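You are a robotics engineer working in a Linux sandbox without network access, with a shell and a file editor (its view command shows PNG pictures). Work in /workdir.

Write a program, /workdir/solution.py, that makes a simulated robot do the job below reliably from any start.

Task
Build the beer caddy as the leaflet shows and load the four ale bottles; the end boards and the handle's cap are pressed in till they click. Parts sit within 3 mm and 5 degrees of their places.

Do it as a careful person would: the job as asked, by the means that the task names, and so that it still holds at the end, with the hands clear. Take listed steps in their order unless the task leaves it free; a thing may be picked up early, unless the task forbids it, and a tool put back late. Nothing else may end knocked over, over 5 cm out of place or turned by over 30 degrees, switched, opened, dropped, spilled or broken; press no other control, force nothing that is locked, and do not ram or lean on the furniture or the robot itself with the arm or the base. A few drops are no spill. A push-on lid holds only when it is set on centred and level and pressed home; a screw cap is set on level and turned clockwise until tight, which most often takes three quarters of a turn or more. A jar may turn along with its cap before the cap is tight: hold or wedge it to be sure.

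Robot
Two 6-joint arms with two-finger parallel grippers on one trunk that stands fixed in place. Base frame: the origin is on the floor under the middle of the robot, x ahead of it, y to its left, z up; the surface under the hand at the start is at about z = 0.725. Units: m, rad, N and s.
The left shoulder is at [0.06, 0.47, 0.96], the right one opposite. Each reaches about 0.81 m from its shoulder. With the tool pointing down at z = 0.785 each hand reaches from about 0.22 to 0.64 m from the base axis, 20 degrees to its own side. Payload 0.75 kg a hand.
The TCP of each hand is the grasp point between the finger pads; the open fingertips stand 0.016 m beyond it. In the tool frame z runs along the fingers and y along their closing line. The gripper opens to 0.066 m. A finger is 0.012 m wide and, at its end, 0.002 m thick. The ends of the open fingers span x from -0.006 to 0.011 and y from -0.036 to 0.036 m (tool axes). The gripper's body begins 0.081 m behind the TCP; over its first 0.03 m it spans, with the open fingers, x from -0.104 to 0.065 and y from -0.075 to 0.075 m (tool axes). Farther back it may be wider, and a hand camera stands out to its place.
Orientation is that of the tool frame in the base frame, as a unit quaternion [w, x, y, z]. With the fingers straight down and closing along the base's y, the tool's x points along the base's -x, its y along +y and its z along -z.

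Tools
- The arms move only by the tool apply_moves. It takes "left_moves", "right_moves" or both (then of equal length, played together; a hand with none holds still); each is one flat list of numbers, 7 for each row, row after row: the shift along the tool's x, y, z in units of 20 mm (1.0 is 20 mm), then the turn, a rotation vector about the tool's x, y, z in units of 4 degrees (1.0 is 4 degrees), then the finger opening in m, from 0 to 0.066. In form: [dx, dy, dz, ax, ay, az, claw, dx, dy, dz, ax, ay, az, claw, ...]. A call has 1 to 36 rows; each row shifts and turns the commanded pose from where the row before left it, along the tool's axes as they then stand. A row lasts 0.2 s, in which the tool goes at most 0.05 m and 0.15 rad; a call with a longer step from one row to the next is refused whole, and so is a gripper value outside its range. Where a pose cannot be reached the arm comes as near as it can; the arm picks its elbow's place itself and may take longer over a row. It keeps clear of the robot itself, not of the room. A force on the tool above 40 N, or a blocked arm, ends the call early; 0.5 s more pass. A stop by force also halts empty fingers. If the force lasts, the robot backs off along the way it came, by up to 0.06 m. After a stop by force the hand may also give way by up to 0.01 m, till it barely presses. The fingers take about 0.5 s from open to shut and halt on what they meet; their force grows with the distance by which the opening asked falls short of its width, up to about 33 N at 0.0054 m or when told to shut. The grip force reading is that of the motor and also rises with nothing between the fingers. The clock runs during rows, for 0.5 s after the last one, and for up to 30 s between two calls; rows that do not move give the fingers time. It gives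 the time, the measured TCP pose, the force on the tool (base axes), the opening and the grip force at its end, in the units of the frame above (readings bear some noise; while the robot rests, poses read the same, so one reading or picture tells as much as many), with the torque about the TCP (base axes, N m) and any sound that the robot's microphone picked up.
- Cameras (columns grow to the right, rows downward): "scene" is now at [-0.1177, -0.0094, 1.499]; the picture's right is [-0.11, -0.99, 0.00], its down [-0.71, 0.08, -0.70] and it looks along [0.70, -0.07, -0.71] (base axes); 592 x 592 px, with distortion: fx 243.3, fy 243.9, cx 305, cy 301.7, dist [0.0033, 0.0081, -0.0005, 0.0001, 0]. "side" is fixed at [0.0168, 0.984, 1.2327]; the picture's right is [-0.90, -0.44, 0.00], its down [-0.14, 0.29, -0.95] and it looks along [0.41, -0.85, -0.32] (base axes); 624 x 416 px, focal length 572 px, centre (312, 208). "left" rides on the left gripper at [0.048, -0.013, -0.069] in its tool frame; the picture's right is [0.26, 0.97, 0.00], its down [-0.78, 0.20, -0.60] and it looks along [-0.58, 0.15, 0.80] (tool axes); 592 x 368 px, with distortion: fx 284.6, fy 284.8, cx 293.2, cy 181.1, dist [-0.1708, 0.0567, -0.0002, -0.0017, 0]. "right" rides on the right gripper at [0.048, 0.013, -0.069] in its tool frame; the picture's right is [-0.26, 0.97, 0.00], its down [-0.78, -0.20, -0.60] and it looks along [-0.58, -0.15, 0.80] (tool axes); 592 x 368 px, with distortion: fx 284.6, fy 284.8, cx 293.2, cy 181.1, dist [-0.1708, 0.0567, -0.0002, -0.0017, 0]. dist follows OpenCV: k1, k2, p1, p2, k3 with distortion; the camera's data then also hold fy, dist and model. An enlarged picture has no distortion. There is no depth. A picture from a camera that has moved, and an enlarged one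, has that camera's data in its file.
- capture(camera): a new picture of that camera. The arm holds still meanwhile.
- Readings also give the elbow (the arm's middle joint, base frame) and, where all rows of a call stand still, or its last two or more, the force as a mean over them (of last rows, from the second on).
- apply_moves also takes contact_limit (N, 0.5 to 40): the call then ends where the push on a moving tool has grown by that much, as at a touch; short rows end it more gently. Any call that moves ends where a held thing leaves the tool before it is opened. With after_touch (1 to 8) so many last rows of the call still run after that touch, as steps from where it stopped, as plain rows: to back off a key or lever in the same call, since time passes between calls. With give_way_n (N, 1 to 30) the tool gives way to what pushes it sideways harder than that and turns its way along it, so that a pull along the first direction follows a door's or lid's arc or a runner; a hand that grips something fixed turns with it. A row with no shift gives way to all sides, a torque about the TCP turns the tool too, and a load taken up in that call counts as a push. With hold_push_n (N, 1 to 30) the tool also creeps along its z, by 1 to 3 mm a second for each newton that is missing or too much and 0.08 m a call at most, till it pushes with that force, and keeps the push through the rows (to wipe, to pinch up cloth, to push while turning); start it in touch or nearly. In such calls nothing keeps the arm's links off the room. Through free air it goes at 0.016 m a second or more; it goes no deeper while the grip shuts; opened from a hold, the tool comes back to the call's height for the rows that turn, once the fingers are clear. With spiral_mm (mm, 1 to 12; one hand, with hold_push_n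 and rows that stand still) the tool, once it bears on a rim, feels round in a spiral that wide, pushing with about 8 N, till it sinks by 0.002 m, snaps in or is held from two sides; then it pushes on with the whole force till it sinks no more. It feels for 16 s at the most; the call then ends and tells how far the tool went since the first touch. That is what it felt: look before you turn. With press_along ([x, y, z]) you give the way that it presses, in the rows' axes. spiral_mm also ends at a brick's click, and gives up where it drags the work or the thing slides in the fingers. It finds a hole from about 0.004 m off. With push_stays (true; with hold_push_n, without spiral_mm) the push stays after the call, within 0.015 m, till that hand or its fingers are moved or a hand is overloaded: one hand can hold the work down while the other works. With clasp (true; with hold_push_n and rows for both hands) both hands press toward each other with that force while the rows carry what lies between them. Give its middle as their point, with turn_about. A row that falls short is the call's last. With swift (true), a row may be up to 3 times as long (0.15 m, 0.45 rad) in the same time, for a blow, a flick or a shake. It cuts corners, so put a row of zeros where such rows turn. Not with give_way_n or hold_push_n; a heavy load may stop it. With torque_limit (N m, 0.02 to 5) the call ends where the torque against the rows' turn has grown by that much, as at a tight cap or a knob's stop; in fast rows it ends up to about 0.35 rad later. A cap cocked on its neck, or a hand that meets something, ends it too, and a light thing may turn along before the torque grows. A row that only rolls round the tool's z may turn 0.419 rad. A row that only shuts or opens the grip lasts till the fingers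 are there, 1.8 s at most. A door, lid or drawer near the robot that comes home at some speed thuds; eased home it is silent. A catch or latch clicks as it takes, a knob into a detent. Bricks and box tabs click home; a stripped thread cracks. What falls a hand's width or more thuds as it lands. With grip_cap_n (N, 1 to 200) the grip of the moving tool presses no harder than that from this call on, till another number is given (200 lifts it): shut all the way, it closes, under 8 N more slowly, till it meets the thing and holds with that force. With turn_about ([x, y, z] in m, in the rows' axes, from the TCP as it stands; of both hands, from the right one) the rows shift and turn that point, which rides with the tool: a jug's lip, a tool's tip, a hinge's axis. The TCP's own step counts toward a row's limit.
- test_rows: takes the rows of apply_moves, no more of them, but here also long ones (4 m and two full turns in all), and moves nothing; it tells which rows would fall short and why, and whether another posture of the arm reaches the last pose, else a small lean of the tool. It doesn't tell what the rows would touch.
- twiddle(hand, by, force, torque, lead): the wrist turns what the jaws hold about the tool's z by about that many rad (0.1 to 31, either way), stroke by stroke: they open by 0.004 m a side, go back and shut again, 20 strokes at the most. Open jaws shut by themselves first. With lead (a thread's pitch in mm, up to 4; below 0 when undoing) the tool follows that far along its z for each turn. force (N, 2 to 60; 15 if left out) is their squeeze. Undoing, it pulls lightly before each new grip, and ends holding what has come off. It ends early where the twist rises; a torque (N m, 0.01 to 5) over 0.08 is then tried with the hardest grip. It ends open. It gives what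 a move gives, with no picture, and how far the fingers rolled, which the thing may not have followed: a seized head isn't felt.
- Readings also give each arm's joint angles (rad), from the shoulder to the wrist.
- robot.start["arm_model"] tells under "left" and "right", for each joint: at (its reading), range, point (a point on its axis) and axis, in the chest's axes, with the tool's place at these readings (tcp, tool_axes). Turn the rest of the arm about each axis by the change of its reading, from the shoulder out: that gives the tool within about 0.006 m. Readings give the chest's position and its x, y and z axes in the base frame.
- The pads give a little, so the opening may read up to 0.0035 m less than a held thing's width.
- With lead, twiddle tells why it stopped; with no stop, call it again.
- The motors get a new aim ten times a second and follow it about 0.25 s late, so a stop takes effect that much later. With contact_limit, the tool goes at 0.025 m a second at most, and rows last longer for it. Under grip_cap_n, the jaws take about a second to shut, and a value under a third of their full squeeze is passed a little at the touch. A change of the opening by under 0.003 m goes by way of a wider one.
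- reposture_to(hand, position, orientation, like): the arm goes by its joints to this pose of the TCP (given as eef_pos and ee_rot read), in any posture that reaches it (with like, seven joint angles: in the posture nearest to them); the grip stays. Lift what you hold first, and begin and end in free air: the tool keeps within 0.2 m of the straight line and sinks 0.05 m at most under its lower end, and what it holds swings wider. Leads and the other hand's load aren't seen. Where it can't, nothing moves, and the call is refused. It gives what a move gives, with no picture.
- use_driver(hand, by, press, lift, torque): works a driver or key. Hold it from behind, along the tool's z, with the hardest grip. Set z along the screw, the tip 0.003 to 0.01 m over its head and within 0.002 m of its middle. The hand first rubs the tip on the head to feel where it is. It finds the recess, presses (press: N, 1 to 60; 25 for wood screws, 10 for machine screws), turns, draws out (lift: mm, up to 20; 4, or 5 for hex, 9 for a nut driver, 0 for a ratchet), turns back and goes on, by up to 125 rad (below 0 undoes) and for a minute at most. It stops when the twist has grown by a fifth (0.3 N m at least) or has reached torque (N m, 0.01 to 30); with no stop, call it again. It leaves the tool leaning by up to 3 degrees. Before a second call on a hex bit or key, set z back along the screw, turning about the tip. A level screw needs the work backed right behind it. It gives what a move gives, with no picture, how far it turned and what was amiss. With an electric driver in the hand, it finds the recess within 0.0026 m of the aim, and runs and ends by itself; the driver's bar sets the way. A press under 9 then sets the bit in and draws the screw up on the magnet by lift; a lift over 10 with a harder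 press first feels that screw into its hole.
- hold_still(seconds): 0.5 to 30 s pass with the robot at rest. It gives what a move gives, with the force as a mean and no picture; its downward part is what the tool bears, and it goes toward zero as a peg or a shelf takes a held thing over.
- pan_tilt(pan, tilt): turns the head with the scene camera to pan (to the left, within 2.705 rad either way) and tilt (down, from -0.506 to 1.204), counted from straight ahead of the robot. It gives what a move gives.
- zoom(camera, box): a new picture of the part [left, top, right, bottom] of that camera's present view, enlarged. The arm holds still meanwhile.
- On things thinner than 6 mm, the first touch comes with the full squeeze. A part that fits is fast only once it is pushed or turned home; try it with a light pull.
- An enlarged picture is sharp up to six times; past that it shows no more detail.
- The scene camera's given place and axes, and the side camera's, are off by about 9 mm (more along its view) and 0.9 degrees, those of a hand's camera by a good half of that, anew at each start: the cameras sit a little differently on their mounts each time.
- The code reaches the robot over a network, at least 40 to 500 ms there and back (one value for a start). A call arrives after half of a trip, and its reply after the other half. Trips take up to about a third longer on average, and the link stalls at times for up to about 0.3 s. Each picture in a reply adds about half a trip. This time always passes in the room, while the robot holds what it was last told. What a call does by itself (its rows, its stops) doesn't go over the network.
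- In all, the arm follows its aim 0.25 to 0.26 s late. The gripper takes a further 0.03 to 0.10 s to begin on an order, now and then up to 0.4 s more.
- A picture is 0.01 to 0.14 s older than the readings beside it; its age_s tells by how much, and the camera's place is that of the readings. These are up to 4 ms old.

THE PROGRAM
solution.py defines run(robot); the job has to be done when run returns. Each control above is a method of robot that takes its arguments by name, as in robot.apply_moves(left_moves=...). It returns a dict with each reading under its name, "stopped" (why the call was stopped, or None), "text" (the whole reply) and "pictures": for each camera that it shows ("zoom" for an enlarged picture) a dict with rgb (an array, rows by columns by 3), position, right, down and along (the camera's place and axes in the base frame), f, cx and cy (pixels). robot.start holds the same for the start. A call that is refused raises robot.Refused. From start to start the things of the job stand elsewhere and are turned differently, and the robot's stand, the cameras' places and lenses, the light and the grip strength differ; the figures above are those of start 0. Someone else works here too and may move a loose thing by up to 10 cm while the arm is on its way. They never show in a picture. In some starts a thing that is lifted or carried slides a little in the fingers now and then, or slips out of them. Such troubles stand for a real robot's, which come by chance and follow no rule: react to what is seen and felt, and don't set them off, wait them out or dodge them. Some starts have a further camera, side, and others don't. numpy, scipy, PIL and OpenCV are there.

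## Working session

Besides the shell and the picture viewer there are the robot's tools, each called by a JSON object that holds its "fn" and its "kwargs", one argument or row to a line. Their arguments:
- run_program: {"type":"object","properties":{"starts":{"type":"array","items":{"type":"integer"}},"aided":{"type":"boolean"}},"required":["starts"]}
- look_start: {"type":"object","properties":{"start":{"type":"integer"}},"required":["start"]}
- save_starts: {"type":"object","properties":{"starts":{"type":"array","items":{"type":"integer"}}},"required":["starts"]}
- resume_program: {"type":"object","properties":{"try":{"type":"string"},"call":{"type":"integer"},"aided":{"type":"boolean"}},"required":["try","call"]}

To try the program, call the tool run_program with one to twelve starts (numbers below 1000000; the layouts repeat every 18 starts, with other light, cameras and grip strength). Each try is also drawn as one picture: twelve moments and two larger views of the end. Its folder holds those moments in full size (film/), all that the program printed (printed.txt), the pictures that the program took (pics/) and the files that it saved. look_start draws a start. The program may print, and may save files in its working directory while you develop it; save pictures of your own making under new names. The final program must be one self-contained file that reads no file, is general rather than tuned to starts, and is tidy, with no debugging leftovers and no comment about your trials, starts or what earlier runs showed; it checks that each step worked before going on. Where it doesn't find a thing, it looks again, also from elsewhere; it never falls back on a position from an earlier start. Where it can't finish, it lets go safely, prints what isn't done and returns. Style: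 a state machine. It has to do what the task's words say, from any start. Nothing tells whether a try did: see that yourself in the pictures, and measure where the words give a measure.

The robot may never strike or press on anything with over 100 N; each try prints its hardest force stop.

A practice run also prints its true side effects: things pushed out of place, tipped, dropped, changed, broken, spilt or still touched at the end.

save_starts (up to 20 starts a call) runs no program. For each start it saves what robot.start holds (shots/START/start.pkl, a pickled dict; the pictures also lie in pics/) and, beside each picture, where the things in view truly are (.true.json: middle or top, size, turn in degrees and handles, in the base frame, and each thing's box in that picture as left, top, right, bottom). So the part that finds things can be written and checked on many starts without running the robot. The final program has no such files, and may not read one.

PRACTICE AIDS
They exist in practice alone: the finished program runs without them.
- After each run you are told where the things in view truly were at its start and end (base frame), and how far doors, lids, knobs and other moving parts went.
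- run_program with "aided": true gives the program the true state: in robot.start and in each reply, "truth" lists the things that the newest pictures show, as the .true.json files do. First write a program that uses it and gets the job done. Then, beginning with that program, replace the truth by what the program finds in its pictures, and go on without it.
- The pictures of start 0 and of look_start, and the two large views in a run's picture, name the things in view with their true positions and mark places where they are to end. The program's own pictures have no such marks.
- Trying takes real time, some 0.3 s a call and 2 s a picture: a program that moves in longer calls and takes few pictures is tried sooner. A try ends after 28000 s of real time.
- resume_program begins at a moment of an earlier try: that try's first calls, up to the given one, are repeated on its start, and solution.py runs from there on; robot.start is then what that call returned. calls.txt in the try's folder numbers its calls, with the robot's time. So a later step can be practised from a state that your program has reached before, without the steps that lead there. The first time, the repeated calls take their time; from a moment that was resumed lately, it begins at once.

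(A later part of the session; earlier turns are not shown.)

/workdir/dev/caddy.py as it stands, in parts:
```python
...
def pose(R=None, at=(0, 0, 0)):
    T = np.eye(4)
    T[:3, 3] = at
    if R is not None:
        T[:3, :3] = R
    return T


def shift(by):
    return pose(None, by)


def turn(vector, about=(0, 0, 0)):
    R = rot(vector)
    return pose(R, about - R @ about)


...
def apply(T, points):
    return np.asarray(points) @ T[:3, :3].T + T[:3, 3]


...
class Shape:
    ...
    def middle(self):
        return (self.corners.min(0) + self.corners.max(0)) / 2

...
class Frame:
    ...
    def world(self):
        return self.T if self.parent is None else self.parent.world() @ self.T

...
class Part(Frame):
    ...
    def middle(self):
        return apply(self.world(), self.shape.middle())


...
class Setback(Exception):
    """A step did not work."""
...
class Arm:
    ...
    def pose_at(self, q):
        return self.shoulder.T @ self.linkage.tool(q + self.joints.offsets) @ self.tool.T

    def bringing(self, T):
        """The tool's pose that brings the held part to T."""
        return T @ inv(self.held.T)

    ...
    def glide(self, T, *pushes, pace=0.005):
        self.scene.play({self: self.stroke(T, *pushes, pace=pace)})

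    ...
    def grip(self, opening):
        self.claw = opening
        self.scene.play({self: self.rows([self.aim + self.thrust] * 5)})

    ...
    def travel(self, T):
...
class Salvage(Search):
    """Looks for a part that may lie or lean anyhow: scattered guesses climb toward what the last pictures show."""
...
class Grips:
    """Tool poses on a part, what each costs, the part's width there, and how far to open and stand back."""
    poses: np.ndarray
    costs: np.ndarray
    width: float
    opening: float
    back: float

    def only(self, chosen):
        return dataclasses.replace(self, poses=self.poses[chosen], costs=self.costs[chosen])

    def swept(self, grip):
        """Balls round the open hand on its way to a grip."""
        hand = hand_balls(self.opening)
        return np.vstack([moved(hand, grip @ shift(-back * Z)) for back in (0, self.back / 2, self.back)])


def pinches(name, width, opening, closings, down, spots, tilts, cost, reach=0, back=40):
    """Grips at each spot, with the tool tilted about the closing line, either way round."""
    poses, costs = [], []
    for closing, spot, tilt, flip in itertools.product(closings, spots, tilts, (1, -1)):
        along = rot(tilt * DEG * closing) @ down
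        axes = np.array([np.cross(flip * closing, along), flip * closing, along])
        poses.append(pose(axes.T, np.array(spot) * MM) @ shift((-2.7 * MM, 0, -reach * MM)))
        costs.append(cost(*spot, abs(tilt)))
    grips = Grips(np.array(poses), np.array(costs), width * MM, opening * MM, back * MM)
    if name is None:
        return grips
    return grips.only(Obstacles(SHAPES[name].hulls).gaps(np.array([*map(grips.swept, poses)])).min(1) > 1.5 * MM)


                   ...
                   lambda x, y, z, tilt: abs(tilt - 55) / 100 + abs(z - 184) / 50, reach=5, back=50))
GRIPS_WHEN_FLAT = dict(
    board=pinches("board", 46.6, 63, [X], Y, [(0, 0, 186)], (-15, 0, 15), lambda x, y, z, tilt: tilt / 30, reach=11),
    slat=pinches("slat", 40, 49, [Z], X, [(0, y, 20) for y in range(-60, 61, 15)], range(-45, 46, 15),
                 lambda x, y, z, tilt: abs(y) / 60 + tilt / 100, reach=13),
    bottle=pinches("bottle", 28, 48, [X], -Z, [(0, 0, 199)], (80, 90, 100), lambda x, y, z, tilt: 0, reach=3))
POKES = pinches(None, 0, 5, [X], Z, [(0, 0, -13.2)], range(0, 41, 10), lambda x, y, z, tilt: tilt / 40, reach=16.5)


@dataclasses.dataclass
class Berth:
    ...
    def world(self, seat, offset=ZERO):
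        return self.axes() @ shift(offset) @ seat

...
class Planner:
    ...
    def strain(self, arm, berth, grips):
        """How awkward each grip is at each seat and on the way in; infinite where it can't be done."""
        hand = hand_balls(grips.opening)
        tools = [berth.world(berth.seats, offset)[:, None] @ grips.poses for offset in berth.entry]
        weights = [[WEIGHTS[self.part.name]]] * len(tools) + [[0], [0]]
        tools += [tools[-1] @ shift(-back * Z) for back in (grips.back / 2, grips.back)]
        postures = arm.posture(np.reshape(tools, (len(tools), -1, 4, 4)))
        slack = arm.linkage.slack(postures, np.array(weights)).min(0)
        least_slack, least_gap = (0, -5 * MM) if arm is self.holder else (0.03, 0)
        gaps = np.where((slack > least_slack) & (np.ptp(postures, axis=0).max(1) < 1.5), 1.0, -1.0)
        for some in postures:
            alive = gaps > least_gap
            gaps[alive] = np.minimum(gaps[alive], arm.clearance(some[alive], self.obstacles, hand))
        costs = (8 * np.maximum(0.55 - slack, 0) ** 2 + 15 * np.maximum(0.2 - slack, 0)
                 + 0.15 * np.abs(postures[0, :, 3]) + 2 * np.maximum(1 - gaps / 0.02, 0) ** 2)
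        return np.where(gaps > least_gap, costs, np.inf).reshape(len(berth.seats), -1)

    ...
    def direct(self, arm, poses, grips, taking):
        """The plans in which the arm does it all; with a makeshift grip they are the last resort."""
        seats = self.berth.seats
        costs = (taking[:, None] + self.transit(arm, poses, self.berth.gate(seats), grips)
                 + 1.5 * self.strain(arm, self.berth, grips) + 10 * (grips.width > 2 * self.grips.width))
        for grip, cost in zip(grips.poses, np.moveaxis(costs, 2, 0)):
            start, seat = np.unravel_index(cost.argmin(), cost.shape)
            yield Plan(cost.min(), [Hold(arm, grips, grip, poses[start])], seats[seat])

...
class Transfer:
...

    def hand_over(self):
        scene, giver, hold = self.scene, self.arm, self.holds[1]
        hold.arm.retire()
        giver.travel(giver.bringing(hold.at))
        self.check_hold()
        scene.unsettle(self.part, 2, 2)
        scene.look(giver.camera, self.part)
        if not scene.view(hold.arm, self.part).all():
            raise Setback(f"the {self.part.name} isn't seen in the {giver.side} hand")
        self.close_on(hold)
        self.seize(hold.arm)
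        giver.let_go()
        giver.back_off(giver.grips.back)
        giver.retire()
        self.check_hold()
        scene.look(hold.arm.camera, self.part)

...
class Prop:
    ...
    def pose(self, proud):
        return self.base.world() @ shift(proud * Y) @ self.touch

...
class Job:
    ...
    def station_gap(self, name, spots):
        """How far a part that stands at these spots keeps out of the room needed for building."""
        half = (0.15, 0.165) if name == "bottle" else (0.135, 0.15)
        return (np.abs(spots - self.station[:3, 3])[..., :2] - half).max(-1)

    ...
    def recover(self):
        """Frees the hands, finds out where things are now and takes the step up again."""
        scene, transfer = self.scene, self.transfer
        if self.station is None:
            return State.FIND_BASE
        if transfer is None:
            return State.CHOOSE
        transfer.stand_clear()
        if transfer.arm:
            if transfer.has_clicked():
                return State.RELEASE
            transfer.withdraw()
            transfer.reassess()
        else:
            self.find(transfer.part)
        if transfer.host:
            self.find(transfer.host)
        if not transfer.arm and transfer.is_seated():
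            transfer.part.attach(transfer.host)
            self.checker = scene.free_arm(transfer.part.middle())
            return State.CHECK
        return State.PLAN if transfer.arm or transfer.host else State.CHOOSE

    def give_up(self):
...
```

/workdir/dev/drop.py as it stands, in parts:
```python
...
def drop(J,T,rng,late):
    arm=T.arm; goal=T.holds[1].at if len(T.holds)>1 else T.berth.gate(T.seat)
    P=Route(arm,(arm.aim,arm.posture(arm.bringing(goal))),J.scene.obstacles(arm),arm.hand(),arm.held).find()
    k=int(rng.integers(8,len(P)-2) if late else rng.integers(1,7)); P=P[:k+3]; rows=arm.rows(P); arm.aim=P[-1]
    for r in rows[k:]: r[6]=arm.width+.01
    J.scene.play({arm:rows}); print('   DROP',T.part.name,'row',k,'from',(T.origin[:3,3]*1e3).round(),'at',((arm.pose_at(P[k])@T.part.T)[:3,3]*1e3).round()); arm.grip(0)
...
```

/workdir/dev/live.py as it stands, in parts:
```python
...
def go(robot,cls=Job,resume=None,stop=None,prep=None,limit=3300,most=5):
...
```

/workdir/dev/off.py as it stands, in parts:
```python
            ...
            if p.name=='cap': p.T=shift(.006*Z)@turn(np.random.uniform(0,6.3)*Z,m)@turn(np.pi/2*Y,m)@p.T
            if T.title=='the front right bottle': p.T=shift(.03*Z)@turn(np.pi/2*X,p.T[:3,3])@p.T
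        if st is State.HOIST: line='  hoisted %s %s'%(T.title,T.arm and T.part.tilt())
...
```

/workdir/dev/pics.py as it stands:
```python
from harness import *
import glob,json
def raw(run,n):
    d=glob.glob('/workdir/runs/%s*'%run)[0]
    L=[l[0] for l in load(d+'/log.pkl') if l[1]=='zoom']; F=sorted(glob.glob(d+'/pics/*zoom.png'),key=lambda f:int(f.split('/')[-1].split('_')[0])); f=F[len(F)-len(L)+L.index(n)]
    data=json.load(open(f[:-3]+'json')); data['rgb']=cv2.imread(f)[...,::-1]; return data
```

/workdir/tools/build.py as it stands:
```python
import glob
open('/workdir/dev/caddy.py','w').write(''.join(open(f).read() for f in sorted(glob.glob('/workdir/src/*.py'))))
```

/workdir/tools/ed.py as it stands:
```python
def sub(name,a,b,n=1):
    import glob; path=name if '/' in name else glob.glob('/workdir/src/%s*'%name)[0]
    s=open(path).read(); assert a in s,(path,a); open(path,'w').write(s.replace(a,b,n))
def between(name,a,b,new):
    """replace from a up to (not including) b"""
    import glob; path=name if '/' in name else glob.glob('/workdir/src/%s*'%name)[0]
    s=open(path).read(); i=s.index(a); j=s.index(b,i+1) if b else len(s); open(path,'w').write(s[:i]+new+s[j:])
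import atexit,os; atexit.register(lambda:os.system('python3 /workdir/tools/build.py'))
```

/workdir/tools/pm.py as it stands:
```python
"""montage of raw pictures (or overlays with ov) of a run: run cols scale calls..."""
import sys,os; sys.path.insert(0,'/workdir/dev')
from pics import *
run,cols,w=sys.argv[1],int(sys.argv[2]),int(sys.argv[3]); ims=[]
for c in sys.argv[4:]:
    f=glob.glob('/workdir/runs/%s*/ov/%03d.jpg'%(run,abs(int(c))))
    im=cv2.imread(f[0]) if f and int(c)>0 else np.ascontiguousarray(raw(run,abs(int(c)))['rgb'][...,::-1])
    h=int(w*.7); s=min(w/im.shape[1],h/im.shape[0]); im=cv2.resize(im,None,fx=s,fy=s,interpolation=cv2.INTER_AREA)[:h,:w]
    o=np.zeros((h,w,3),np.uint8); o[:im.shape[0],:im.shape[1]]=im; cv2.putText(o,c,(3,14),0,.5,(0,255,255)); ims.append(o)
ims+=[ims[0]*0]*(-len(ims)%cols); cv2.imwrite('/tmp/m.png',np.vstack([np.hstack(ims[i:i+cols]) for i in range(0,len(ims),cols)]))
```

```bash
cd /workdir/tools; cat > /tmp/e.py <<'E'
from ed import *
sub('i','    back: float\n','    back: float\n    makeshift: bool = False\n')
between('i','GRIPS_WHEN_FLAT = dict(','POKES = pinches','''GRIPS_WHEN_FLAT = dict(
    board=pinches("board", 46.6, 60, [X], Y, [(0, 0, 186)], range(-30, 31, 15),
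                  lambda x, y, z, tilt: tilt / 30, reach=11, makeshift=True),
    slat=pinches("slat", 40, 49, [Z], X, [(0, y, 20) for y in range(-60, 61, 15)], range(-45, 46, 15),
                 lambda x, y, z, tilt: abs(y) / 60 + tilt / 100, reach=13, makeshift=True),
    bottle=pinches("bottle", 28, 48, [X], -Z, [(0, 0, 199)], range(60, 121, 15),
                   lambda x, y, z, tilt: abs(tilt - 90) / 100, reach=3))
''')
sub('i','reach=0, back=40):','reach=0, back=40, makeshift=False):')
sub('i','opening * MM, back * MM)','opening * MM, back * MM, makeshift)')
sub('i','10 * (grips.width > 2 * self.grips.width)','10 * grips.makeshift')
sub('i','else (0.03, 0)','else (0.03, -3 * MM * grips.makeshift)')
sub('k','''        return State.PLAN if transfer.arm or transfer.host else State.CHOOSE
''','''        in_the_way = self.station_gap(transfer.part.name, transfer.part.middle()) < 0
        return State.PLAN if transfer.arm or transfer.host and (in_the_way or self.setbacks < 2) else State.CHOOSE
''')
E
PYTHONPATH=. python3 /tmp/e.py; cd ../dev;  sed -i "s/turn(np.pi\/2\*X,p.T\[:3,3\])/turn(-np.pi\/2*Y,p.T[:3,3])/" off.py; (FLAT="slat bottle" timeout 200 python3 off.py 5 6 > /tmp/o1.txt 2>&1 &  FLAT="slat cap" timeout 200 python3 off.py 3 6 > /tmp/o2.txt 2>&1; wait); cat /tmp/o1.txt /tmp/o2.txt | grep -v '^ *[~^]*$' | grep -v "board\|base\|handle \|back.*bottle\|left bottle\|aside"| cut -c1-150
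```

```text
== layout 5 [-0.05  0.05]
  the back slat l[-13 -46  20] z[1.  0.3 0. ] > r[ 0  3 33] z[ 0.  -0.2 -1. ] cost 5.6 handed cpu 1
  the front slat l[-13  61  20] z[ 1.  -0.3  0. ] > r[ 0  3 34] z[ 0.  0. -1.] cost 3.6 handed cpu 1
  the handle's cap r[ 0 -3 20] z[ 0.  0. -1.] cost 4.0 cpu 1
  hoisted the front right bottle 0.0 cpu 1
The caddy is built and loaded.
  sim 948 cpu 13 11
== layout 6 [-0.05  0.  ]
  the back slat l[-13 -57  20] z[1. 0. 0.] > r[ 0  3 33] z[ 0.  -0.2 -1. ] cost 5.1 handed cpu 2
  the front slat l[-13  61  20] z[ 1.  -0.3  0. ] > r[ 0  3 34] z[ 0.  0. -1.] cost 3.4 handed cpu 1
  the handle's cap r[ 0  1 20] z[ 0.   0.2 -1. ] cost 3.4 cpu 1
  hoisted the front right bottle 2.1073424255447017e-08 cpu 1
The caddy is built and loaded.
  sim 1013 cpu 14 11
== layout 3 [-0.05  0.05]
  the back slat l[-13 -46  20] z[1.  0.3 0. ] > r[ 0  3 33] z[ 0.  -0.2 -1. ] cost 5.6 handed cpu 1
  the front slat l[-13 -61  20] z[1.  0.3 0. ] > r[ 0 -3 34] z[ 0.  0. -1.] cost 3.5 handed cpu 1
PLAN: there is no way to move the cap
PLAN: there is no way to move the cap
  sim 633 cpu 10 6
== layout 6 [-0.05  0.  ]
  the back slat l[-13 -57  20] z[1. 0. 0.] > r[ 0  3 33] z[ 0.  -0.2 -1. ] cost 5.2 handed cpu 2
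  the front slat l[-13 -61  20] z[1.  0.3 0. ] > r[ 0 -3 34] z[ 0.  0. -1.] cost 3.4 handed cpu 1
  the handle's cap r[ 0 -4 19] z[ 0.   0.2 -1. ] cost 4.0 cpu 1
  the front right bottle r[  0  -6 200] z[ 0.   0.8 -0.6] cost 1.0 cpu 1
The caddy is built and loaded.
  sim 1054 cpu 14 11
```

```bash
cd /workdir; cat > dev/inject.py <<'E'
"""practice: the whole job, with parts dropped on purpose to exercise the recovery"""
from drop import *
def inject(table):
    todo=dict(table.get(int(re.findall(r'start(\d+)',os.getcwd())[0]),{}))
    def patch(name):
        f=getattr(Job,name)
        def g(J):
            T=J.transfer; how=todo.pop(T.title and T.title[4:],None)
            if not how: return f(J)
            arm=T.arm
            if how=='early': drop(J,T,np.random.default_rng(),False)
            else:
                if T.part.name=='bottle':
                    P=shift((J.scene.room[0,3]+.1,J.station[1,3]-.2,BENCH_Z+.035))@pose(T.part.world()[:3,:3]); arm.travel(arm.bringing(P)); arm.glide(arm.bringing(shift(-.033*Z)@P)); arm.glide(arm.bringing(shift((.085,0,-.042))@P))
                else: arm.glide(turn(how*DEG*Y,T.part.middle())@arm.pose_at(arm.aim))
                arm.grip(arm.width+.02); arm.glide(shift(.05*Z)@arm.pose_at(arm.aim)); arm.grip(0)
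            print('   LANDED',[(c['centre'],c['yaw'],c['tilt']) for c in Rec.cur.truth if T.part.name in c['name'].split()[-1:]])
            raise Setback('injected drop')
        setattr(Job,name,g)
    patch('carry'); patch('hand_over')
_l=Salvage.likeliest
def lk(Q,m):
    G=_l(Q,m); Q.G=[(apply(T,m[0].shape.middle())*1e3).round().astype(int).tolist()+[int(np.arccos(np.clip(T[2,2],-1,1))/DEG),int(s*100)] for T,s in G]; return G
Salvage.likeliest=lk
E
cat > solution.py <<'E'
import sys; sys.path.insert(0,'/workdir/dev')
from inject import *
def run(robot):
    inject({90:{'left end board':'early',"handle's cap":'early','front right bottle':30},
            93:{'back slat':-40,'handle':'early','back right bottle':'early'},
            95:{'front slat':'early','handle':'early','front right bottle':30},
            96:{'front slat':-40,'back left bottle':'early'}})
    go(robot,limit=3900,most=4)
E
cat tools/sum.py; python3 -c "import solution"
```

```text
import sys,glob,re,os
runs=sorted(glob.glob('/workdir/runs/*')); tag=sys.argv[1] if len(sys.argv)>1 else os.path.basename(runs[-1])[:3]
for d in glob.glob('/workdir/runs/%s*'%tag):
    print('==',os.path.basename(d)); cur=None; out=[]
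    def flush():
        if cur: out.append('%s@%s[%s]'%(cur[0].replace('the ','').replace('end ',''),cur[1],cur[2]))
    for l in open(d+'/log.txt'):
        m=re.match(r'([A-Z_]+) call (\d+) t (\d+) cpu \d+ (.*?)( [lr]\[.*)?\s*$',l)
        if m:
            if m[1] in('LOCATE',): flush(); cur=[m[4],m[2],'']
            if m[1]=='HAND_OVER': cur[2]+='>'
        elif l.startswith('  hook'): cur[2]+='h'
        elif l.startswith('  wiggle'): cur[2]+='w'
        elif 'snap' in l and 'None' in l: cur[2]+='*'
        elif re.match('[A-Z_]+: ',l) or '!!' in l or l.startswith(('END','Not done','Trace')) or 'Error' in l:
            if cur: cur[2]+='{%s}'%l.strip()[:130]
            else: out.append(l.strip()[:130])
    flush(); print(' '.join(out))
```

{"fn": "run_program", "kwargs": {
  "starts": [90,93,95,96],
  "aided": true
}}

```text
start 90: the program ran to its end; ended at 637 s after 253 calls; force stops 0; side effects: none; picture: runs/044_start90/film.png
truly, at the start (base frame, m): caddy base middle [0.505, -0.047, 0.736], turned -89.0 degrees; caddy slat middle [0.455, 0.195, 0.753], turned -89.0 degrees; caddy slat middle [0.5, 0.195, 0.753], turned -89.0 degrees; caddy handle middle [0.401, 0.188, 0.751], turned 1.0 degrees; ale bottle middle [0.435, -0.204, 0.828], turned -90.0 degrees; ale bottle middle [0.455, -0.314, 0.828], turned -164.0 degrees; ale bottle middle [0.539, -0.2, 0.828], turned -94.0 degrees; ale bottle middle [0.582, -0.294, 0.828], turned -174.0 degrees; caddy end board middle [0.547, 0.196, 0.837], turned 1.0 degrees; caddy end board middle [0.597, 0.196, 0.837], turned 1.0 degrees; handle end cap middle [0.367, -0.261, 0.734], turned 41.0 degrees; parts rack middle [0.495, 0.195, 0.745], turned -89.0 degrees; mill hopper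 middle [0.44, -0.425, 0.752], turned -90.0 degrees; mill spindle middle [0.565, -0.43, 0.791], turned -90.0 degrees; whole butter stick middle [0.39, 0.4, 0.747], turned -90.0 degrees; spindle rest middle [0.565, -0.43, 0.733], turned -90.0 degrees
truly, at the end (base frame, m): caddy base middle [0.414, -0.023, 0.736], turned -91.0 degrees; caddy slat middle [0.455, 0.195, 0.753], turned -89.0 degrees; caddy slat middle [0.499, 0.195, 0.753], turned -90.0 degrees; caddy handle middle [0.399, 0.188, 0.751], turned 1.0 degrees; ale bottle middle [0.435, -0.204, 0.828], turned -90.0 degrees; ale bottle middle [0.455, -0.314, 0.828], turned -164.0 degrees; ale bottle middle [0.539, -0.2, 0.828], turned -94.0 degrees; ale bottle middle [0.582, -0.294, 0.828], turned -174.0 degrees; caddy end board middle [0.413, -0.105, 0.838], turned -91.0 degrees; caddy end board middle [0.426, 0.065, 0.771], turned -97.0 degrees; handle end cap middle [0.367, -0.261, 0.734], turned 41.0 degrees; mill hopper middle [0.44, -0.425, 0.752], turned -90.0 degrees; mill spindle middle [0.565, -0.43, 0.791], turned -90.0 degrees; spindle rest middle [0.565, -0.43, 0.733], turned -90.0 degrees; whole butter stick middle [0.39, 0.4, 0.747], turned -90.0 degrees; mill drawer middle [0.428, -0.52, 0.746], turned -90.0 degrees
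RECOVER 2

start 93: the program ran to its end; ended at 1625 s after 618 calls; force stops 0; side effects: none; picture: runs/044_start93/film.png
truly, at the start (base frame, m): caddy base middle [0.448, 0.015, 0.736], turned -84.0 degrees; caddy slat middle [0.414, 0.254, 0.753], turned -90.0 degrees; caddy slat middle [0.459, 0.253, 0.753], turned -90.0 degrees; caddy handle middle [0.359, 0.249, 0.751], turned 0.0 degrees; ale bottle middle [0.431, -0.189, 0.828], turned -144.0 degrees; ale bottle middle [0.378, -0.288, 0.828], turned 157.0 degrees; ale bottle middle [0.515, -0.294, 0.828], turned 174.0 degrees; ale bottle middle [0.315, -0.154, 0.828], turned -143.0 degrees; caddy end board middle [0.506, 0.253, 0.837], turned 0.0 degrees; caddy end board middle [0.556, 0.253, 0.837], turned 0.0 degrees; handle end cap middle [0.294, -0.305, 0.734], turned -7.0 degrees; parts rack middle [0.454, 0.253, 0.745], turned -90.0 degrees; mill hopper middle [0.39, -0.375, 0.752], turned -90.0 degrees; whole butter stick middle [0.34, 0.45, 0.747], turned -90.0 degrees; leaflet middle [0.681, -0.012, 0.829], turned -91.0 degrees; mill spindle middle [0.515, -0.38, 0.791], turned -90.0 degrees
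truly, at the end (base frame, m): caddy base middle [0.359, 0.009, 0.736], turned -90.0 degrees; caddy slat middle [0.438, 0.009, 0.807], turned -90.0 degrees; caddy slat middle [0.281, 0.008, 0.807], turned -90.0 degrees; caddy handle middle [0.359, 0.009, 0.918], turned 0.0 degrees; ale bottle middle [0.364, -0.307, 0.755], turned 153.0 degrees; ale bottle middle [0.4, 0.042, 0.836], turned -112.0 degrees; ale bottle middle [0.515, -0.294, 0.828], turned 174.0 degrees; ale bottle middle [0.549, -0.157, 0.828], turned -128.0 degrees; caddy end board middle [0.36, -0.073, 0.838], turned 90.0 degrees; caddy end board middle [0.359, 0.091, 0.838], turned -90.0 degrees; handle end cap middle [0.359, -0.091, 0.918], turned 0.0 degrees; mill hopper middle [0.39, -0.375, 0.752], turned -90.0 degrees; whole butter stick middle [0.34, 0.45, 0.747], turned -90.0 degrees; mill spindle middle [0.515, -0.38, 0.791], turned -90.0 degrees; mill drawer middle [0.378, -0.47, 0.746], turned -90.0 degrees; butter board middle [0.34, 0.495, 0.728], turned -90.0 degrees
/workdir/dev/caddy.py:1446: RuntimeWarning: invalid value encountered in divide
  return np.where(inside, np.maximum(1 - misses / within, 0), 0.2) @ weights / weights.sum()
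RECOVER 8

start 95: the program ran to its end; ended at 1212 s after 511 calls; force stops 0; side effects: none; picture: runs/044_start95/film.png
truly, at the start (base frame, m): caddy base middle [0.476, 0.016, 0.736], turned -89.0 degrees; caddy slat middle [0.373, 0.239, 0.753], turned -90.0 degrees; caddy slat middle [0.418, 0.238, 0.753], turned -90.0 degrees; caddy handle middle [0.318, 0.234, 0.751], turned 0.0 degrees; ale bottle middle [0.313, -0.098, 0.828], turned -74.0 degrees; ale bottle middle [0.301, -0.283, 0.828], turned -144.0 degrees; ale bottle middle [0.525, -0.149, 0.828], turned 37.0 degrees; ale bottle middle [0.438, -0.202, 0.828], turned 90.0 degrees; caddy end board middle [0.465, 0.238, 0.837], turned 0.0 degrees; caddy end board middle [0.515, 0.238, 0.837], turned 0.0 degrees; handle end cap middle [0.341, -0.173, 0.734], turned -24.0 degrees; parts rack middle [0.413, 0.238, 0.745], turned -90.0 degrees; whole butter stick middle [0.34, 0.45, 0.747], turned -90.0 degrees; leaflet middle [0.669, 0.014, 0.83], turned -90.0 degrees; egg middle [0.707, 0.398, 1.076], turned 17.0 degrees; side plate middle [0.715, 0.4, 1.06], turned 90.0 degrees
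truly, at the end (base frame, m): caddy base middle [0.363, 0.013, 0.736], turned -87.0 degrees; caddy slat middle [0.441, 0.017, 0.807], turned -87.0 degrees; caddy slat middle [0.284, 0.008, 0.807], turned -87.0 degrees; caddy handle middle [-0.034, 0.211, 0.054], turned 127.0 degrees; ale bottle middle [0.556, -0.262, 0.828], turned -90.0 degrees; ale bottle middle [0.301, -0.283, 0.828], turned -144.0 degrees; ale bottle middle [0.525, -0.149, 0.828], turned 37.0 degrees; ale bottle middle [0.438, -0.202, 0.828], turned 90.0 degrees; caddy end board middle [0.367, -0.069, 0.838], turned 93.0 degrees; caddy end board middle [0.359, 0.094, 0.838], turned -87.0 degrees; handle end cap middle [0.341, -0.173, 0.734], turned -24.0 degrees; whole butter stick middle [0.34, 0.45, 0.747], turned -90.0 degrees; steel mixing bowl middle [0.75, -0.17, 1.112], turned 90.0 degrees; leaflet middle [0.669, 0.014, 0.83], turned -90.0 degrees; butter board middle [0.34, 0.495, 0.728], turned -90.0 degrees; microwave dish middle [0.44, 0.495, 0.748], turned -90.0 degrees
RECOVER 5

start 96: the program ran to its end; ended at 1586 s after 679 calls; force stops 0; side effects: none; picture: runs/044_start96/film.png
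truly, at the start (base frame, m): caddy base middle [0.471, -0.029, 0.736], turned -94.0 degrees; caddy slat middle [0.39, 0.202, 0.753], turned -90.0 degrees; caddy slat middle [0.435, 0.202, 0.753], turned -90.0 degrees; caddy handle middle [0.335, 0.196, 0.751], turned 0.0 degrees; ale bottle middle [0.296, -0.005, 0.828], turned -19.0 degrees; ale bottle middle [0.313, -0.107, 0.828], turned 57.0 degrees; ale bottle middle [0.467, -0.211, 0.828], turned -100.0 degrees; ale bottle middle [0.418, -0.332, 0.828], turned 149.0 degrees; caddy end board middle [0.482, 0.203, 0.837], turned 0.0 degrees; caddy end board middle [0.532, 0.203, 0.837], turned 0.0 degrees; handle end cap middle [0.364, -0.226, 0.734], turned 75.0 degrees; parts rack middle [0.43, 0.202, 0.745], turned -90.0 degrees; whole butter stick middle [0.34, 0.4, 0.747], turned -90.0 degrees; butter board middle [0.34, 0.445, 0.728], turned -90.0 degrees; microwave dish middle [0.44, 0.445, 0.748], turned -90.0 degrees; leaflet middle [0.676, -0.035, 0.83], turned -90.0 degrees
truly, at the end (base frame, m): caddy base middle [0.36, -0.022, 0.736], turned -89.0 degrees; caddy slat middle [0.439, -0.02, 0.807], turned -89.0 degrees; caddy slat middle [0.281, -0.023, 0.807], turned -89.0 degrees; caddy handle middle [0.36, -0.02, 0.918], turned 1.0 degrees; ale bottle middle [0.318, -0.058, 0.836], turned -33.0 degrees; ale bottle middle [0.317, 0.012, 0.836], turned 73.0 degrees; ale bottle middle [0.4, -0.057, 0.836], turned -69.0 degrees; ale bottle middle [0.4, 0.012, 0.836], turned -116.0 degrees; caddy end board middle [0.361, -0.104, 0.838], turned -89.0 degrees; caddy end board middle [0.358, 0.06, 0.838], turned 91.0 degrees; handle end cap middle [0.361, -0.12, 0.918], turned 1.0 degrees; whole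 butter stick middle [0.34, 0.4, 0.747], turned -90.0 degrees; mill hopper middle [0.39, -0.425, 0.752], turned -90.0 degrees; mill spindle middle [0.515, -0.43, 0.791], turned -90.0 degrees; butter board middle [0.34, 0.445, 0.728], turned -90.0 degrees; microwave dish middle [0.44, 0.445, 0.748], turned -90.0 degrees
DONE 11
```

```bash
cd /workdir; python3 tools/sum.py 044 | sed "s/{!! call [0-9]* t [0-9.]* None {'heard': 'thud'}}//g"; for s in 90 93 95 96; do echo == $s; grep -E "DROP|LANDED|spot .* (board|slat|handle)|^HOIST" runs/044_start$s/log.txt | cut -c1-170; done
```

```text
== 044_start96
aside bottle@59[] aside bottle@82[] base@105[] right board@129[>h*] left board@176[h*] back slat@211[ww] front slat@267[{CARRY: injected drop}>www] handle@363[hh] handle's cap@424[h*] back left bottle@462[{CARRY: injected drop}h] back right bottle@541[h] front left bottle@584[h] front right bottle@628[h{END DONE call 679 t 1586 cpu 93 finished 11}]
== 044_start93
base@57[] right board@80[hwwh*] left board@151[>hw*] back slat@206[{CARRY: the left arm can't reach}w] front slat@258[ww] handle@309[{CARRY: injected drop}{GRASP: the handle has moved}] handle@338[hh] handle's cap@417[] aside bottle@421[] handle's cap@444[hw*] back left bottle@483[h] back right bottle@541[{CARRY: injected drop}{RECOVER: a bottle isn't found}{PLAN: there is no way to move the bottle}{RECOVER: a bottle isn't found}{END RECOVER call 618 t 1624 cpu 143 finished 8}]
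== 044_start95
aside bottle@56[] base@80[] right board@104[h*] left board@149[h*] back slat@186[w{FIT: the left arm can't reach}{FIT: the left arm can't reach}w{FIT: the left arm can't reach}w] front slat@317[{CARRY: injected drop}>www] handle@409[{!! call 422 t 922.3 None {'heard': 'thud, thud'}}{CARRY: injected drop}{GRASP: the handle is no longer seen where it was}] handle@466[{LOCATE: a handle isn't found}{RECOVER: a handle isn't found}{END RECOVER call 511 t 1211 cpu 118 finished 5}]
== 044_start90
base@66[] right board@89[>h*] left board@152[{CARRY: injected drop}{RECOVER: a board isn't found}{RECOVER: a board isn't found}{RECOVER: a board isn't found}{END RECOVER call 253 t 637 cpu 119 finished 2}]
== 90
   DROP board row 6 from [584. 212. 733.] at [529. 154. 809.]
   LANDED [([0.413, -0.105, 0.838], -91.0, 0), ([0.426, 0.065, 0.771], -97.0, 99)]
   spot 175 left board False
   spot 177 left board False
   spot 180 left board [599.  23.] [575,24,806,153,73]0.92 [560,35,845,24,72]0.95 [569,48,825,23,70]0.77
   spot 187 left board [614.  38.] [562,18,813,38,75]0.72 [563,15,813,38,74]0.68 [555,21,819,36,73]0.79
   spot 193 left board False [544,-16,811,36,64]0.18 [545,17,831,44,63]0.23 [537,32,843,36,63]0.55
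   spot 195 left board False [570,12,790,132,62]0.49 [516,14,854,40,62]0.45 [553,30,820,37,61]0.41
   spot 198 right board False [550,-5,834,23,57]0.53 [550,-3,833,23,56]0.61 [561,47,844,26,56]0.49
   spot 201 left board False [560,-1,825,25,65]0.00 [560,-10,815,28,64]0.00 [548,-6,834,23,63]0.00
   spot 203 left board False
   spot 205 left board False
   spot 208 left board False [587,244,821,24,55]0.76 [590,300,824,25,53]0.40 [588,284,819,21,52]0.57
   spot 210 left board False [588,245,819,25,57]0.56 [586,246,820,25,54]0.43 [585,284,829,23,54]0.37
   spot 212 left board False [586,234,824,25,50]0.48 [594,217,821,17,50]0.53 [588,246,821,24,49]0.42
   spot 215 left board [633.  37.] [594,45,822,23,60]0.91 [594,215,822,17,54]0.63 [587,106,828,18,53]0.68
   spot 222 right board False [587,82,825,21,59]0.41 [591,57,831,21,59]0.39 [583,18,822,17,58]0.41
   spot 226 left board [624.  52.] [565,80,804,39,59]0.81 [562,84,807,40,58]0.81 [570,37,825,22,56]0.43
   spot 232 left board False
   spot 234 left board False
   spot 236 left board False [517,29,824,16,63]0.44 [515,22,828,16,63]0.34 [521,4,827,16,63]0.60
   spot 238 left board False [513,25,822,156,68]0.35 [522,63,825,153,61]0.31 [520,55,832,31,59]0.35
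   spot 240 left board False [585,119,826,18,62]0.66 [581,121,843,16,62]0.68 [532,39,817,155,60]0.55
   spot 242 left board False [560,24,826,24,65]0.43 [594,29,769,146,63]0.62 [561,32,820,31,63]0.63
   spot 245 left board [630.  15.] [572,17,815,32,72]0.73 [559,14,815,29,71]0.63 [572,21,816,32,69]0.78
   spot 253 right board False [544,9,841,30,68]0.63 [560,4,824,31,67]0.61 [547,20,836,32,67]0.64
== 93
   DROP handle row 5 from [376. 330. 751.] at [373. 310. 911.]
   LANDED [([0.359, 0.254, 0.751], 179.0, 90)]
   spot 345 left handle False
   spot 347 left handle False
   spot 350 left handle [376. 336.] [374,246,752,89,95]0.97 [374,246,752,89,95]0.97 [374,246,752,89,95]0.97
   DROP bottle row 6 from [ 441. -199.  725.] at [ 426. -189.  822.]
   LANDED [([0.364, -0.307, 0.755], 153.0, 90), ([0.4, 0.042, 0.836], -112.0, 0), ([0.515, -0.294, 0.828], 174.0, 0), ([0.549, -0.157, 0.828], -128.0, 0)]
== 95
   DROP slat row 5 from [428. 230. 734.] at [430. 242. 831.]
   LANDED [([0.442, 0.018, 0.807], -88.0, 0), ([0.421, 0.248, 0.753], -108.0, 90)]
   spot 339 left slat False
   spot 341 left slat False
   spot 344 left slat [411. 246.] [430,239,752,89,79]0.96 [430,240,754,91,77]0.97 [431,240,750,74,77]0.83
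   DROP handle row 2 from [329. 317. 751.] at [347. 307. 842.]
   LANDED [([-0.034, 0.211, 0.054], 127.0, 90)]
   spot 441 left handle False
   spot 443 left handle False
   spot 445 left handle False [285,204,742,98,43]0.51 [287,206,750,95,42]0.51 [285,202,740,98,41]0.52
   spot 448 right handle False [283,189,730,91,41]0.00 [374,28,736,87,41]0.00 [299,294,795,123,41]0.00
   spot 451 left handle False [561,280,740,98,45]0.52 [552,278,755,101,44]0.59 [561,280,740,97,44]0.50
   spot 454 right handle False [544,184,782,95,44]0.00 [544,188,782,93,43]0.00 [553,193,759,96,42]0.00
   spot 458 left handle False [362,86,793,100,42]0.46 [537,275,795,90,42]0.77 [536,271,788,99,41]0.73
   spot 461 left handle [292. 333.] [301,221,748,95,38]0.80 [290,246,732,90,38]0.94 [546,274,774,87,37]0.47
   spot 473 left handle False
   spot 475 left handle False
   spot 477 left handle False [289,203,747,97,41]0.50 [286,239,773,101,39]0.47 [286,240,775,102,39]0.35
   spot 483 left handle False [286,214,741,97,36]0.59 [277,248,737,95,36]0.56 [285,234,730,87,36]0.59
   spot 486 right handle False [283,235,795,103,41]0.00 [560,271,746,100,37]0.45 [268,245,757,98,37]0.00
   spot 490 left handle False [580,178,731,90,45]0.77 [561,284,741,87,44]0.60 [563,284,728,89,43]0.70
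   spot 492 left handle False
   spot 494 left handle False
   spot 497 left handle False [565,283,729,89,55]0.74 [565,283,730,87,54]0.72 [564,283,732,88,54]0.70
   spot 499 left handle False [564,283,730,87,54]0.46 [564,283,733,86,54]0.49 [563,282,733,88,54]0.55
   spot 502 left handle False [566,283,730,90,54]0.81 [566,282,731,90,54]0.76 [564,281,734,94,54]0.77
   spot 505 right handle False [547,274,772,98,45]0.00 [552,278,750,100,44]0.00 [552,278,751,100,44]0.00
   spot 508 left handle False [547,275,772,100,44]0.47 [549,275,770,99,44]0.38 [547,274,774,98,43]0.47
   spot 511 right handle False [497,498,747,95,39]0.00 [496,493,761,101,38]0.00 [498,506,743,90,37]0.00
== 96
   LANDED [([0.44, -0.015, 0.807], -89.0, 0), ([0.44, 0.194, 0.753], -95.0, 90)]
   spot 291 left slat False
   spot 293 left slat False
   spot 296 left slat [459. 188.] [440,189,754,91,80]0.89 [440,188,754,89,80]0.90 [439,188,754,86,79]0.88
   DROP bottle row 4 from [ 416. -336.  724.] at [ 413. -313.  793.]
   LANDED [([0.551, -0.287, 0.828], -64.0, 0), ([0.55, -0.2, 0.828], 42.0, 0), ([0.467, -0.211, 0.828], -100.0, 0), ([0.413, -0.325, 0.828], 152.0, 0)]
```

```bash
cd /workdir; grep -v "^      see" runs/044_start95/log.txt | sed -n '/LOCATE call 186/,/RELEASE/p' | cut -c1-150 | grep -v "^RECOVER\|^PLAN\|^CARRY" | head -32; sed -n '/DROP bottle/,$p' runs/044_start93/log.txt | grep -v "^      see.*base" | cut -c1-130 | head -24
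```

```text
LOCATE call 186 t 421 cpu 23 the back slat 
GRASP call 190 t 431 cpu 24 the back slat l[ 0 -3 33] z[-0.  -0.2 -1. ][0.5 0.5 2.  0.3 0.6 1.9]
  grip left 196 0 -> 7.0
FIT call 199 t 461 cpu 24 the back slat 
  watch 203 off [ 3.3 -0.7 78.2] [ 1.2 -0.8 70.8] rot [-2.6  0.7  0.7] doubt [0.1 0.3 0.3] caddy [374.9   2.7] -0.0
  watch 208 off [ 0.6  0.2 44.2] [ 0.4  0.2 44.7] rot [ 0.2 -0.1  0.1] doubt [0.1 0.3 0.3] caddy [375.    2.7] 0.0
  watch 212 off [ 0.2 -1.8 37.2] [ 0.9 -1.8 36.2] rot [-0.3 -0.4 -0.2] doubt [0.1 0.3 0.3] caddy [374.8   3.1] 0.1
  wiggle 35.2 2.5 1.0
  watch 216 off [-0.3  3.  26.1] [-0.3  3.  26.9] rot [ 0.3  0.5 -0. ] doubt [0.1 0.3 0.3] caddy [374.4   3.6] 0.4
  watch 220 off [-1.1 -1.9 52.5] [-0.2 -8.7  5.9] rot [-16.5  -0.2  -0.3] doubt [0.2 6.  3.6] caddy [374.1   4. ] 0.5
FIT: the left arm can't reach
FIT call 229 t 518 cpu 27 the back slat 
  watch 233 off [-1.1 -1.2 65.3] [-1.1 -1.2 66.5] rot [0.4 0.3 0. ] doubt [0.2 3.5 3.9] caddy [374.1   4. ] 0.5
  watch 239 off [ 0.   1.5 40.4] [ 0.3  1.5 37.8] rot [-0.9 -0.1 -0.1] doubt [0.1 0.3 0.3] caddy [374.1   4. ] 0.5
  watch 243 off [ 0.3 -1.8 47. ] [ 0.3 -1.8 46.4] rot [-0.2  0.   0. ] doubt [0.1 0.3 0.3] caddy [374.1   4. ] 0.5
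  watch 248 off [ 0.7 -8.7 71. ] [  2.6 -13.1  33.2] rot [-13.3  -2.1  -0.4] doubt [0.2 5.8 4.5] caddy [374.1   4. ] 0.5
FIT: the left arm can't reach
FIT call 256 t 573 cpu 29 the back slat 
  watch 260 off [-0.9  0.5 62.9] [-0.7  0.5 62.2] rot [-0.2 -0.1 -0.1] doubt [0.1 0.3 0.3] caddy [374.1   4. ] 0.5
  watch 264 off [ 0.4 -0.4 45.8] [ 0.4 -0.4 45.3] rot [-0.2  0.1  0. ] doubt [0.2 1.5 1.5] caddy [374.1   4. ] 0.5
  watch 268 off [ 1.  -0.2 34.3] [ 1.5 -0.2 33.7] rot [-0.2 -0.3 -0.2] doubt [0.1 0.3 0.3] caddy [374.1   4. ] 0.5
  watch 272 off [ 0.3  0.5 17.8] [-0.2  0.5 17.9] rot [0.1 0.  0.2] doubt [0.1 0.3 0.3] caddy [374.1   4. ] 0.5
  wiggle 15.9 2.5 1.0
  watch 276 off [-0.1  0.3  8.7] [-0.1  0.3  9.4] rot [0.2 0.1 0. ] doubt [0.1 0.3 0.3] caddy [373.5   4.7] 0.8
  watch 280 off [ 1.2  3.3 23.3] [ 1.9  0.9 -4.6] rot [-9.8 -2.  -0.1] doubt [0.1 5.5 4. ] caddy [373.4   4.8] 0.8
FIT: the left arm can't reach
FIT call 289 t 638 cpu 32 the back slat 
  watch 293 off [-0.9 -0.9 59.9] [-0.6 -0.9 59.9] rot [-0.   0.3 -0.1] doubt [0.1 0.3 0.3] caddy [372.7   5.8] 1.2
  watch 297 off [-0.7  0.4 43. ] [-1.1  0.4 43.8] rot [0.3 0.1 0.1] doubt [0.1 0.3 0.3] caddy [372.7   5.7] 1.2
  watch 301 off [-1.5 -0.  35.4] [-1.  -0.  34.9] rot [-0.2  0.2 -0.2] doubt [0.1 0.3 0.3] caddy [372.7   5.8] 1.2
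  watch 305 off [ 0.5 -2.1 19.3] [ 0.7 -2.1 19.3] rot [-0.  -0.1 -0.1] doubt [0.1 0.3 0.3] caddy [372.7   5.7] 1.2
  wiggle 17.3 2.5 1.0
   DROP bottle row 6 from [ 441. -199.  725.] at [ 426. -189.  822.]
  grip right 556 0 -> 0.0
   LANDED [([0.364, -0.307, 0.755], 153.0, 90), ([0.4, 0.042, 0.836], -112.0, 0), ([0.515, -0.294, 0.828], 174.0, 0), ([0.549, -0.
CARRY: injected drop
RECOVER call 556 t 1396 cpu 68 the back right bottle 
  grip right 557 0.046 -> 46.0
      see 560 right bottle NO 0.39/160/z3 0.37/160/z3 0.38/154/z2 moved 0.0 mm 0.0 deg
      see 562 right bottle NO 0.44/178/z2 0.40/175/z2 0.45/175/z2 moved 0.0 mm 0.0 deg
   spot 564 right bottle False
   spot 566 right bottle False
   spot 568 right bottle False [487,-229,895,124,53]0.00 [488,-305,838,13,48]0.50 [462,-308,850,54,48]0.54
   spot 570 right bottle False [450,-306,864,54,47]0.41 [490,-305,833,14,47]0.33 [437,-302,896,76,47]0.34
   spot 572 right bottle False [536,-191,836,10,52]0.39 [586,-147,833,20,51]0.58 [538,-191,836,14,50]0.42
   spot 574 right bottle False [535,-191,837,12,48]0.28 [537,-190,837,13,48]0.27 [532,-201,833,21,47]0.37
   spot 576 right bottle False [555,-168,823,37,51]0.68 [541,-166,834,47,49]0.61 [596,-181,826,19,48]0.58
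   spot 578 right bottle False [556,-168,824,39,51]0.33 [557,-168,824,37,50]0.34 [479,-170,909,86,50]0.38
RECOVER: a bottle isn't found
RECOVER call 578 t 1467 cpu 91 the back right bottle 
   spot 580 right bottle False
   spot 582 right bottle False
      see 585 right bottle ok 0.43/20/z1 0.54/20/z0 0.31/20/z4 moved 0.8 mm 0.1 deg
   spot 585 right bottle [419.  83.] [411,68,829,12,50]0.51 [409,68,829,13,49]0.48 [411,68,826,9,48]0.66
      see 588 left bottle NO 0.41/92/z1 0.33/73/z4 0.50/45/z3 moved 0.0 mm 0.0 deg
      see 590 left bottle ok 0.49/74/z5 0.53/74/z4 0.57/48/z5 moved 7.5 mm 0.5 deg
```

```bash
cd /workdir; sed -n '/watch 208/,/watch 220/p;/watch 243/,/watch 248/p' runs/044_start95/log.txt | grep "see.*slat" | cut -c1-130; cd dev; python3 tr.py 044_start95 208 281 | cut -c1-170; python3 ../tools/pm.py 044_start95 3 520 214 215 216 218 219 220
```

```text
      see 210 right slat ok 0.89/175/z1 moved 0.6 mm 0.3 deg
      see 211 left slat ok 0.97/41/z1 moved 0.1 mm 0.2 deg
      see 212 scene slat ok 0.89/188/z1 moved 0.1 mm 0.2 deg
      see 214 right slat ok 0.87/141/z1 moved 1.1 mm 0.2 deg
      see 215 left slat ok 0.98/41/z0 moved 0.2 mm 0.1 deg
      see 216 scene slat ok 0.77/166/z1 0.80/163/z1 0.78/183/z1 moved 0.1 mm 0.1 deg
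      see 218 right slat ok 0.88/108/z1 moved 0.2 mm 0.2 deg
      see 219 left slat ok 0.98/41/z1 moved 0.1 mm 0.2 deg
      see 220 scene slat ok 0.73/162/z1 0.71/164/z1 0.84/181/z3 moved 11.1 mm 16.5 deg
      see 246 right slat ok 0.94/185/z1 moved 0.3 mm 0.3 deg
      see 247 left slat ok 0.96/40/z1 moved 0.1 mm 0.2 deg
      see 248 scene slat ok 0.72/175/z1 0.72/170/z1 0.83/167/z2 moved 8.7 mm 13.5 deg
208 off [ 0.6 0.2 44.2] [ 0.4 0.2 44.7] rot [ 0.2 -0.1 0.1]  true [ 1  1 44] 0 F [0.2, 1.4, -0.8]
212 off [ 0.2 -1.8 37.2] [ 0.9 -1.8 36.2] rot [-0.3 -0.4 -0.2]  true [ 0  0 36] 0 F [-0.3, 0.6, -0.9]
wiggle 35.2 2.5 1.0 216 off [-0.3 3. 26.1] [-0.3 3. 26.9] rot [ 0.3 0.5 -0. ]  true [-1  3 27] 1 F [1.6, -0.4, -1.3]
220 off [-1.1 -1.9 52.5] [-0.2 -8.7 5.9] rot [-16.5 -0.2 -0.3]  true [ 0  1 16] 0 F [-2.2, 0.5, -2.7]
FIT: the left arm can't reach
233 off [-1.1 -1.2 65.3] [-1.1 -1.2 66.5] rot [0.4 0.3 0. ]  true [-1  1 63] 0 F [0.1, -0.4, -0.6]
239 off [ 0. 1.5 40.4] [ 0.3 1.5 37.8] rot [-0.9 -0.1 -0.1]  true [ 0  2 40] 1 F [3.5, -2.7, -0.1]
243 off [ 0.3 -1.8 47. ] [ 0.3 -1.8 46.4] rot [-0.2 0. 0. ]  true [ 0 -1 46] 0 F [1.7, -3.1, -0.4]
248 off [ 0.7 -8.7 71. ] [ 2.6 -13.1 33.2] rot [-13.3 -2.1 -0.4]  true [ 0  1 46] 0 F [0.7, -1.0, 0.4]
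FIT: the left arm can't reach
260 off [-0.9 0.5 62.9] [-0.7 0.5 62.2] rot [-0.2 -0.1 -0.1]  true [-1  1 62] 0 F [1.4, 0.0, -0.8]
264 off [ 0.4 -0.4 45.8] [ 0.4 -0.4 45.3] rot [-0.2 0.1 0. ]  true [ 0  1 45] 0 F [-0.4, 0.3, -0.4]
268 off [ 1. -0.2 34.3] [ 1.5 -0.2 33.7] rot [-0.2 -0.3 -0.2]  true [ 1  0 34] 0 F [2.5, -1.2, 1.1]
272 off [ 0.3 0.5 17.8] [-0.2 0.5 17.9] rot [0.1 0. 0.2]  true [ 0  1 18] 0 F [-2.0, 3.6, -0.3]
wiggle 15.9 2.5 1.0 276 off [-0.1 0.3 8.7] [-0.1 0.3 9.4] rot [0.2 0.1 0. ]  true [-1  1  9] 0 F [1.9, -0.8, -2.0]
280 off [ 1.2 3.3 23.3] [ 1.9 0.9 -4.6] rot [-9.8 -2. -0.1]  true [0 0 2] 0 F [1.2, -1.4, 0.2]
FIT: the left arm can't reach
```

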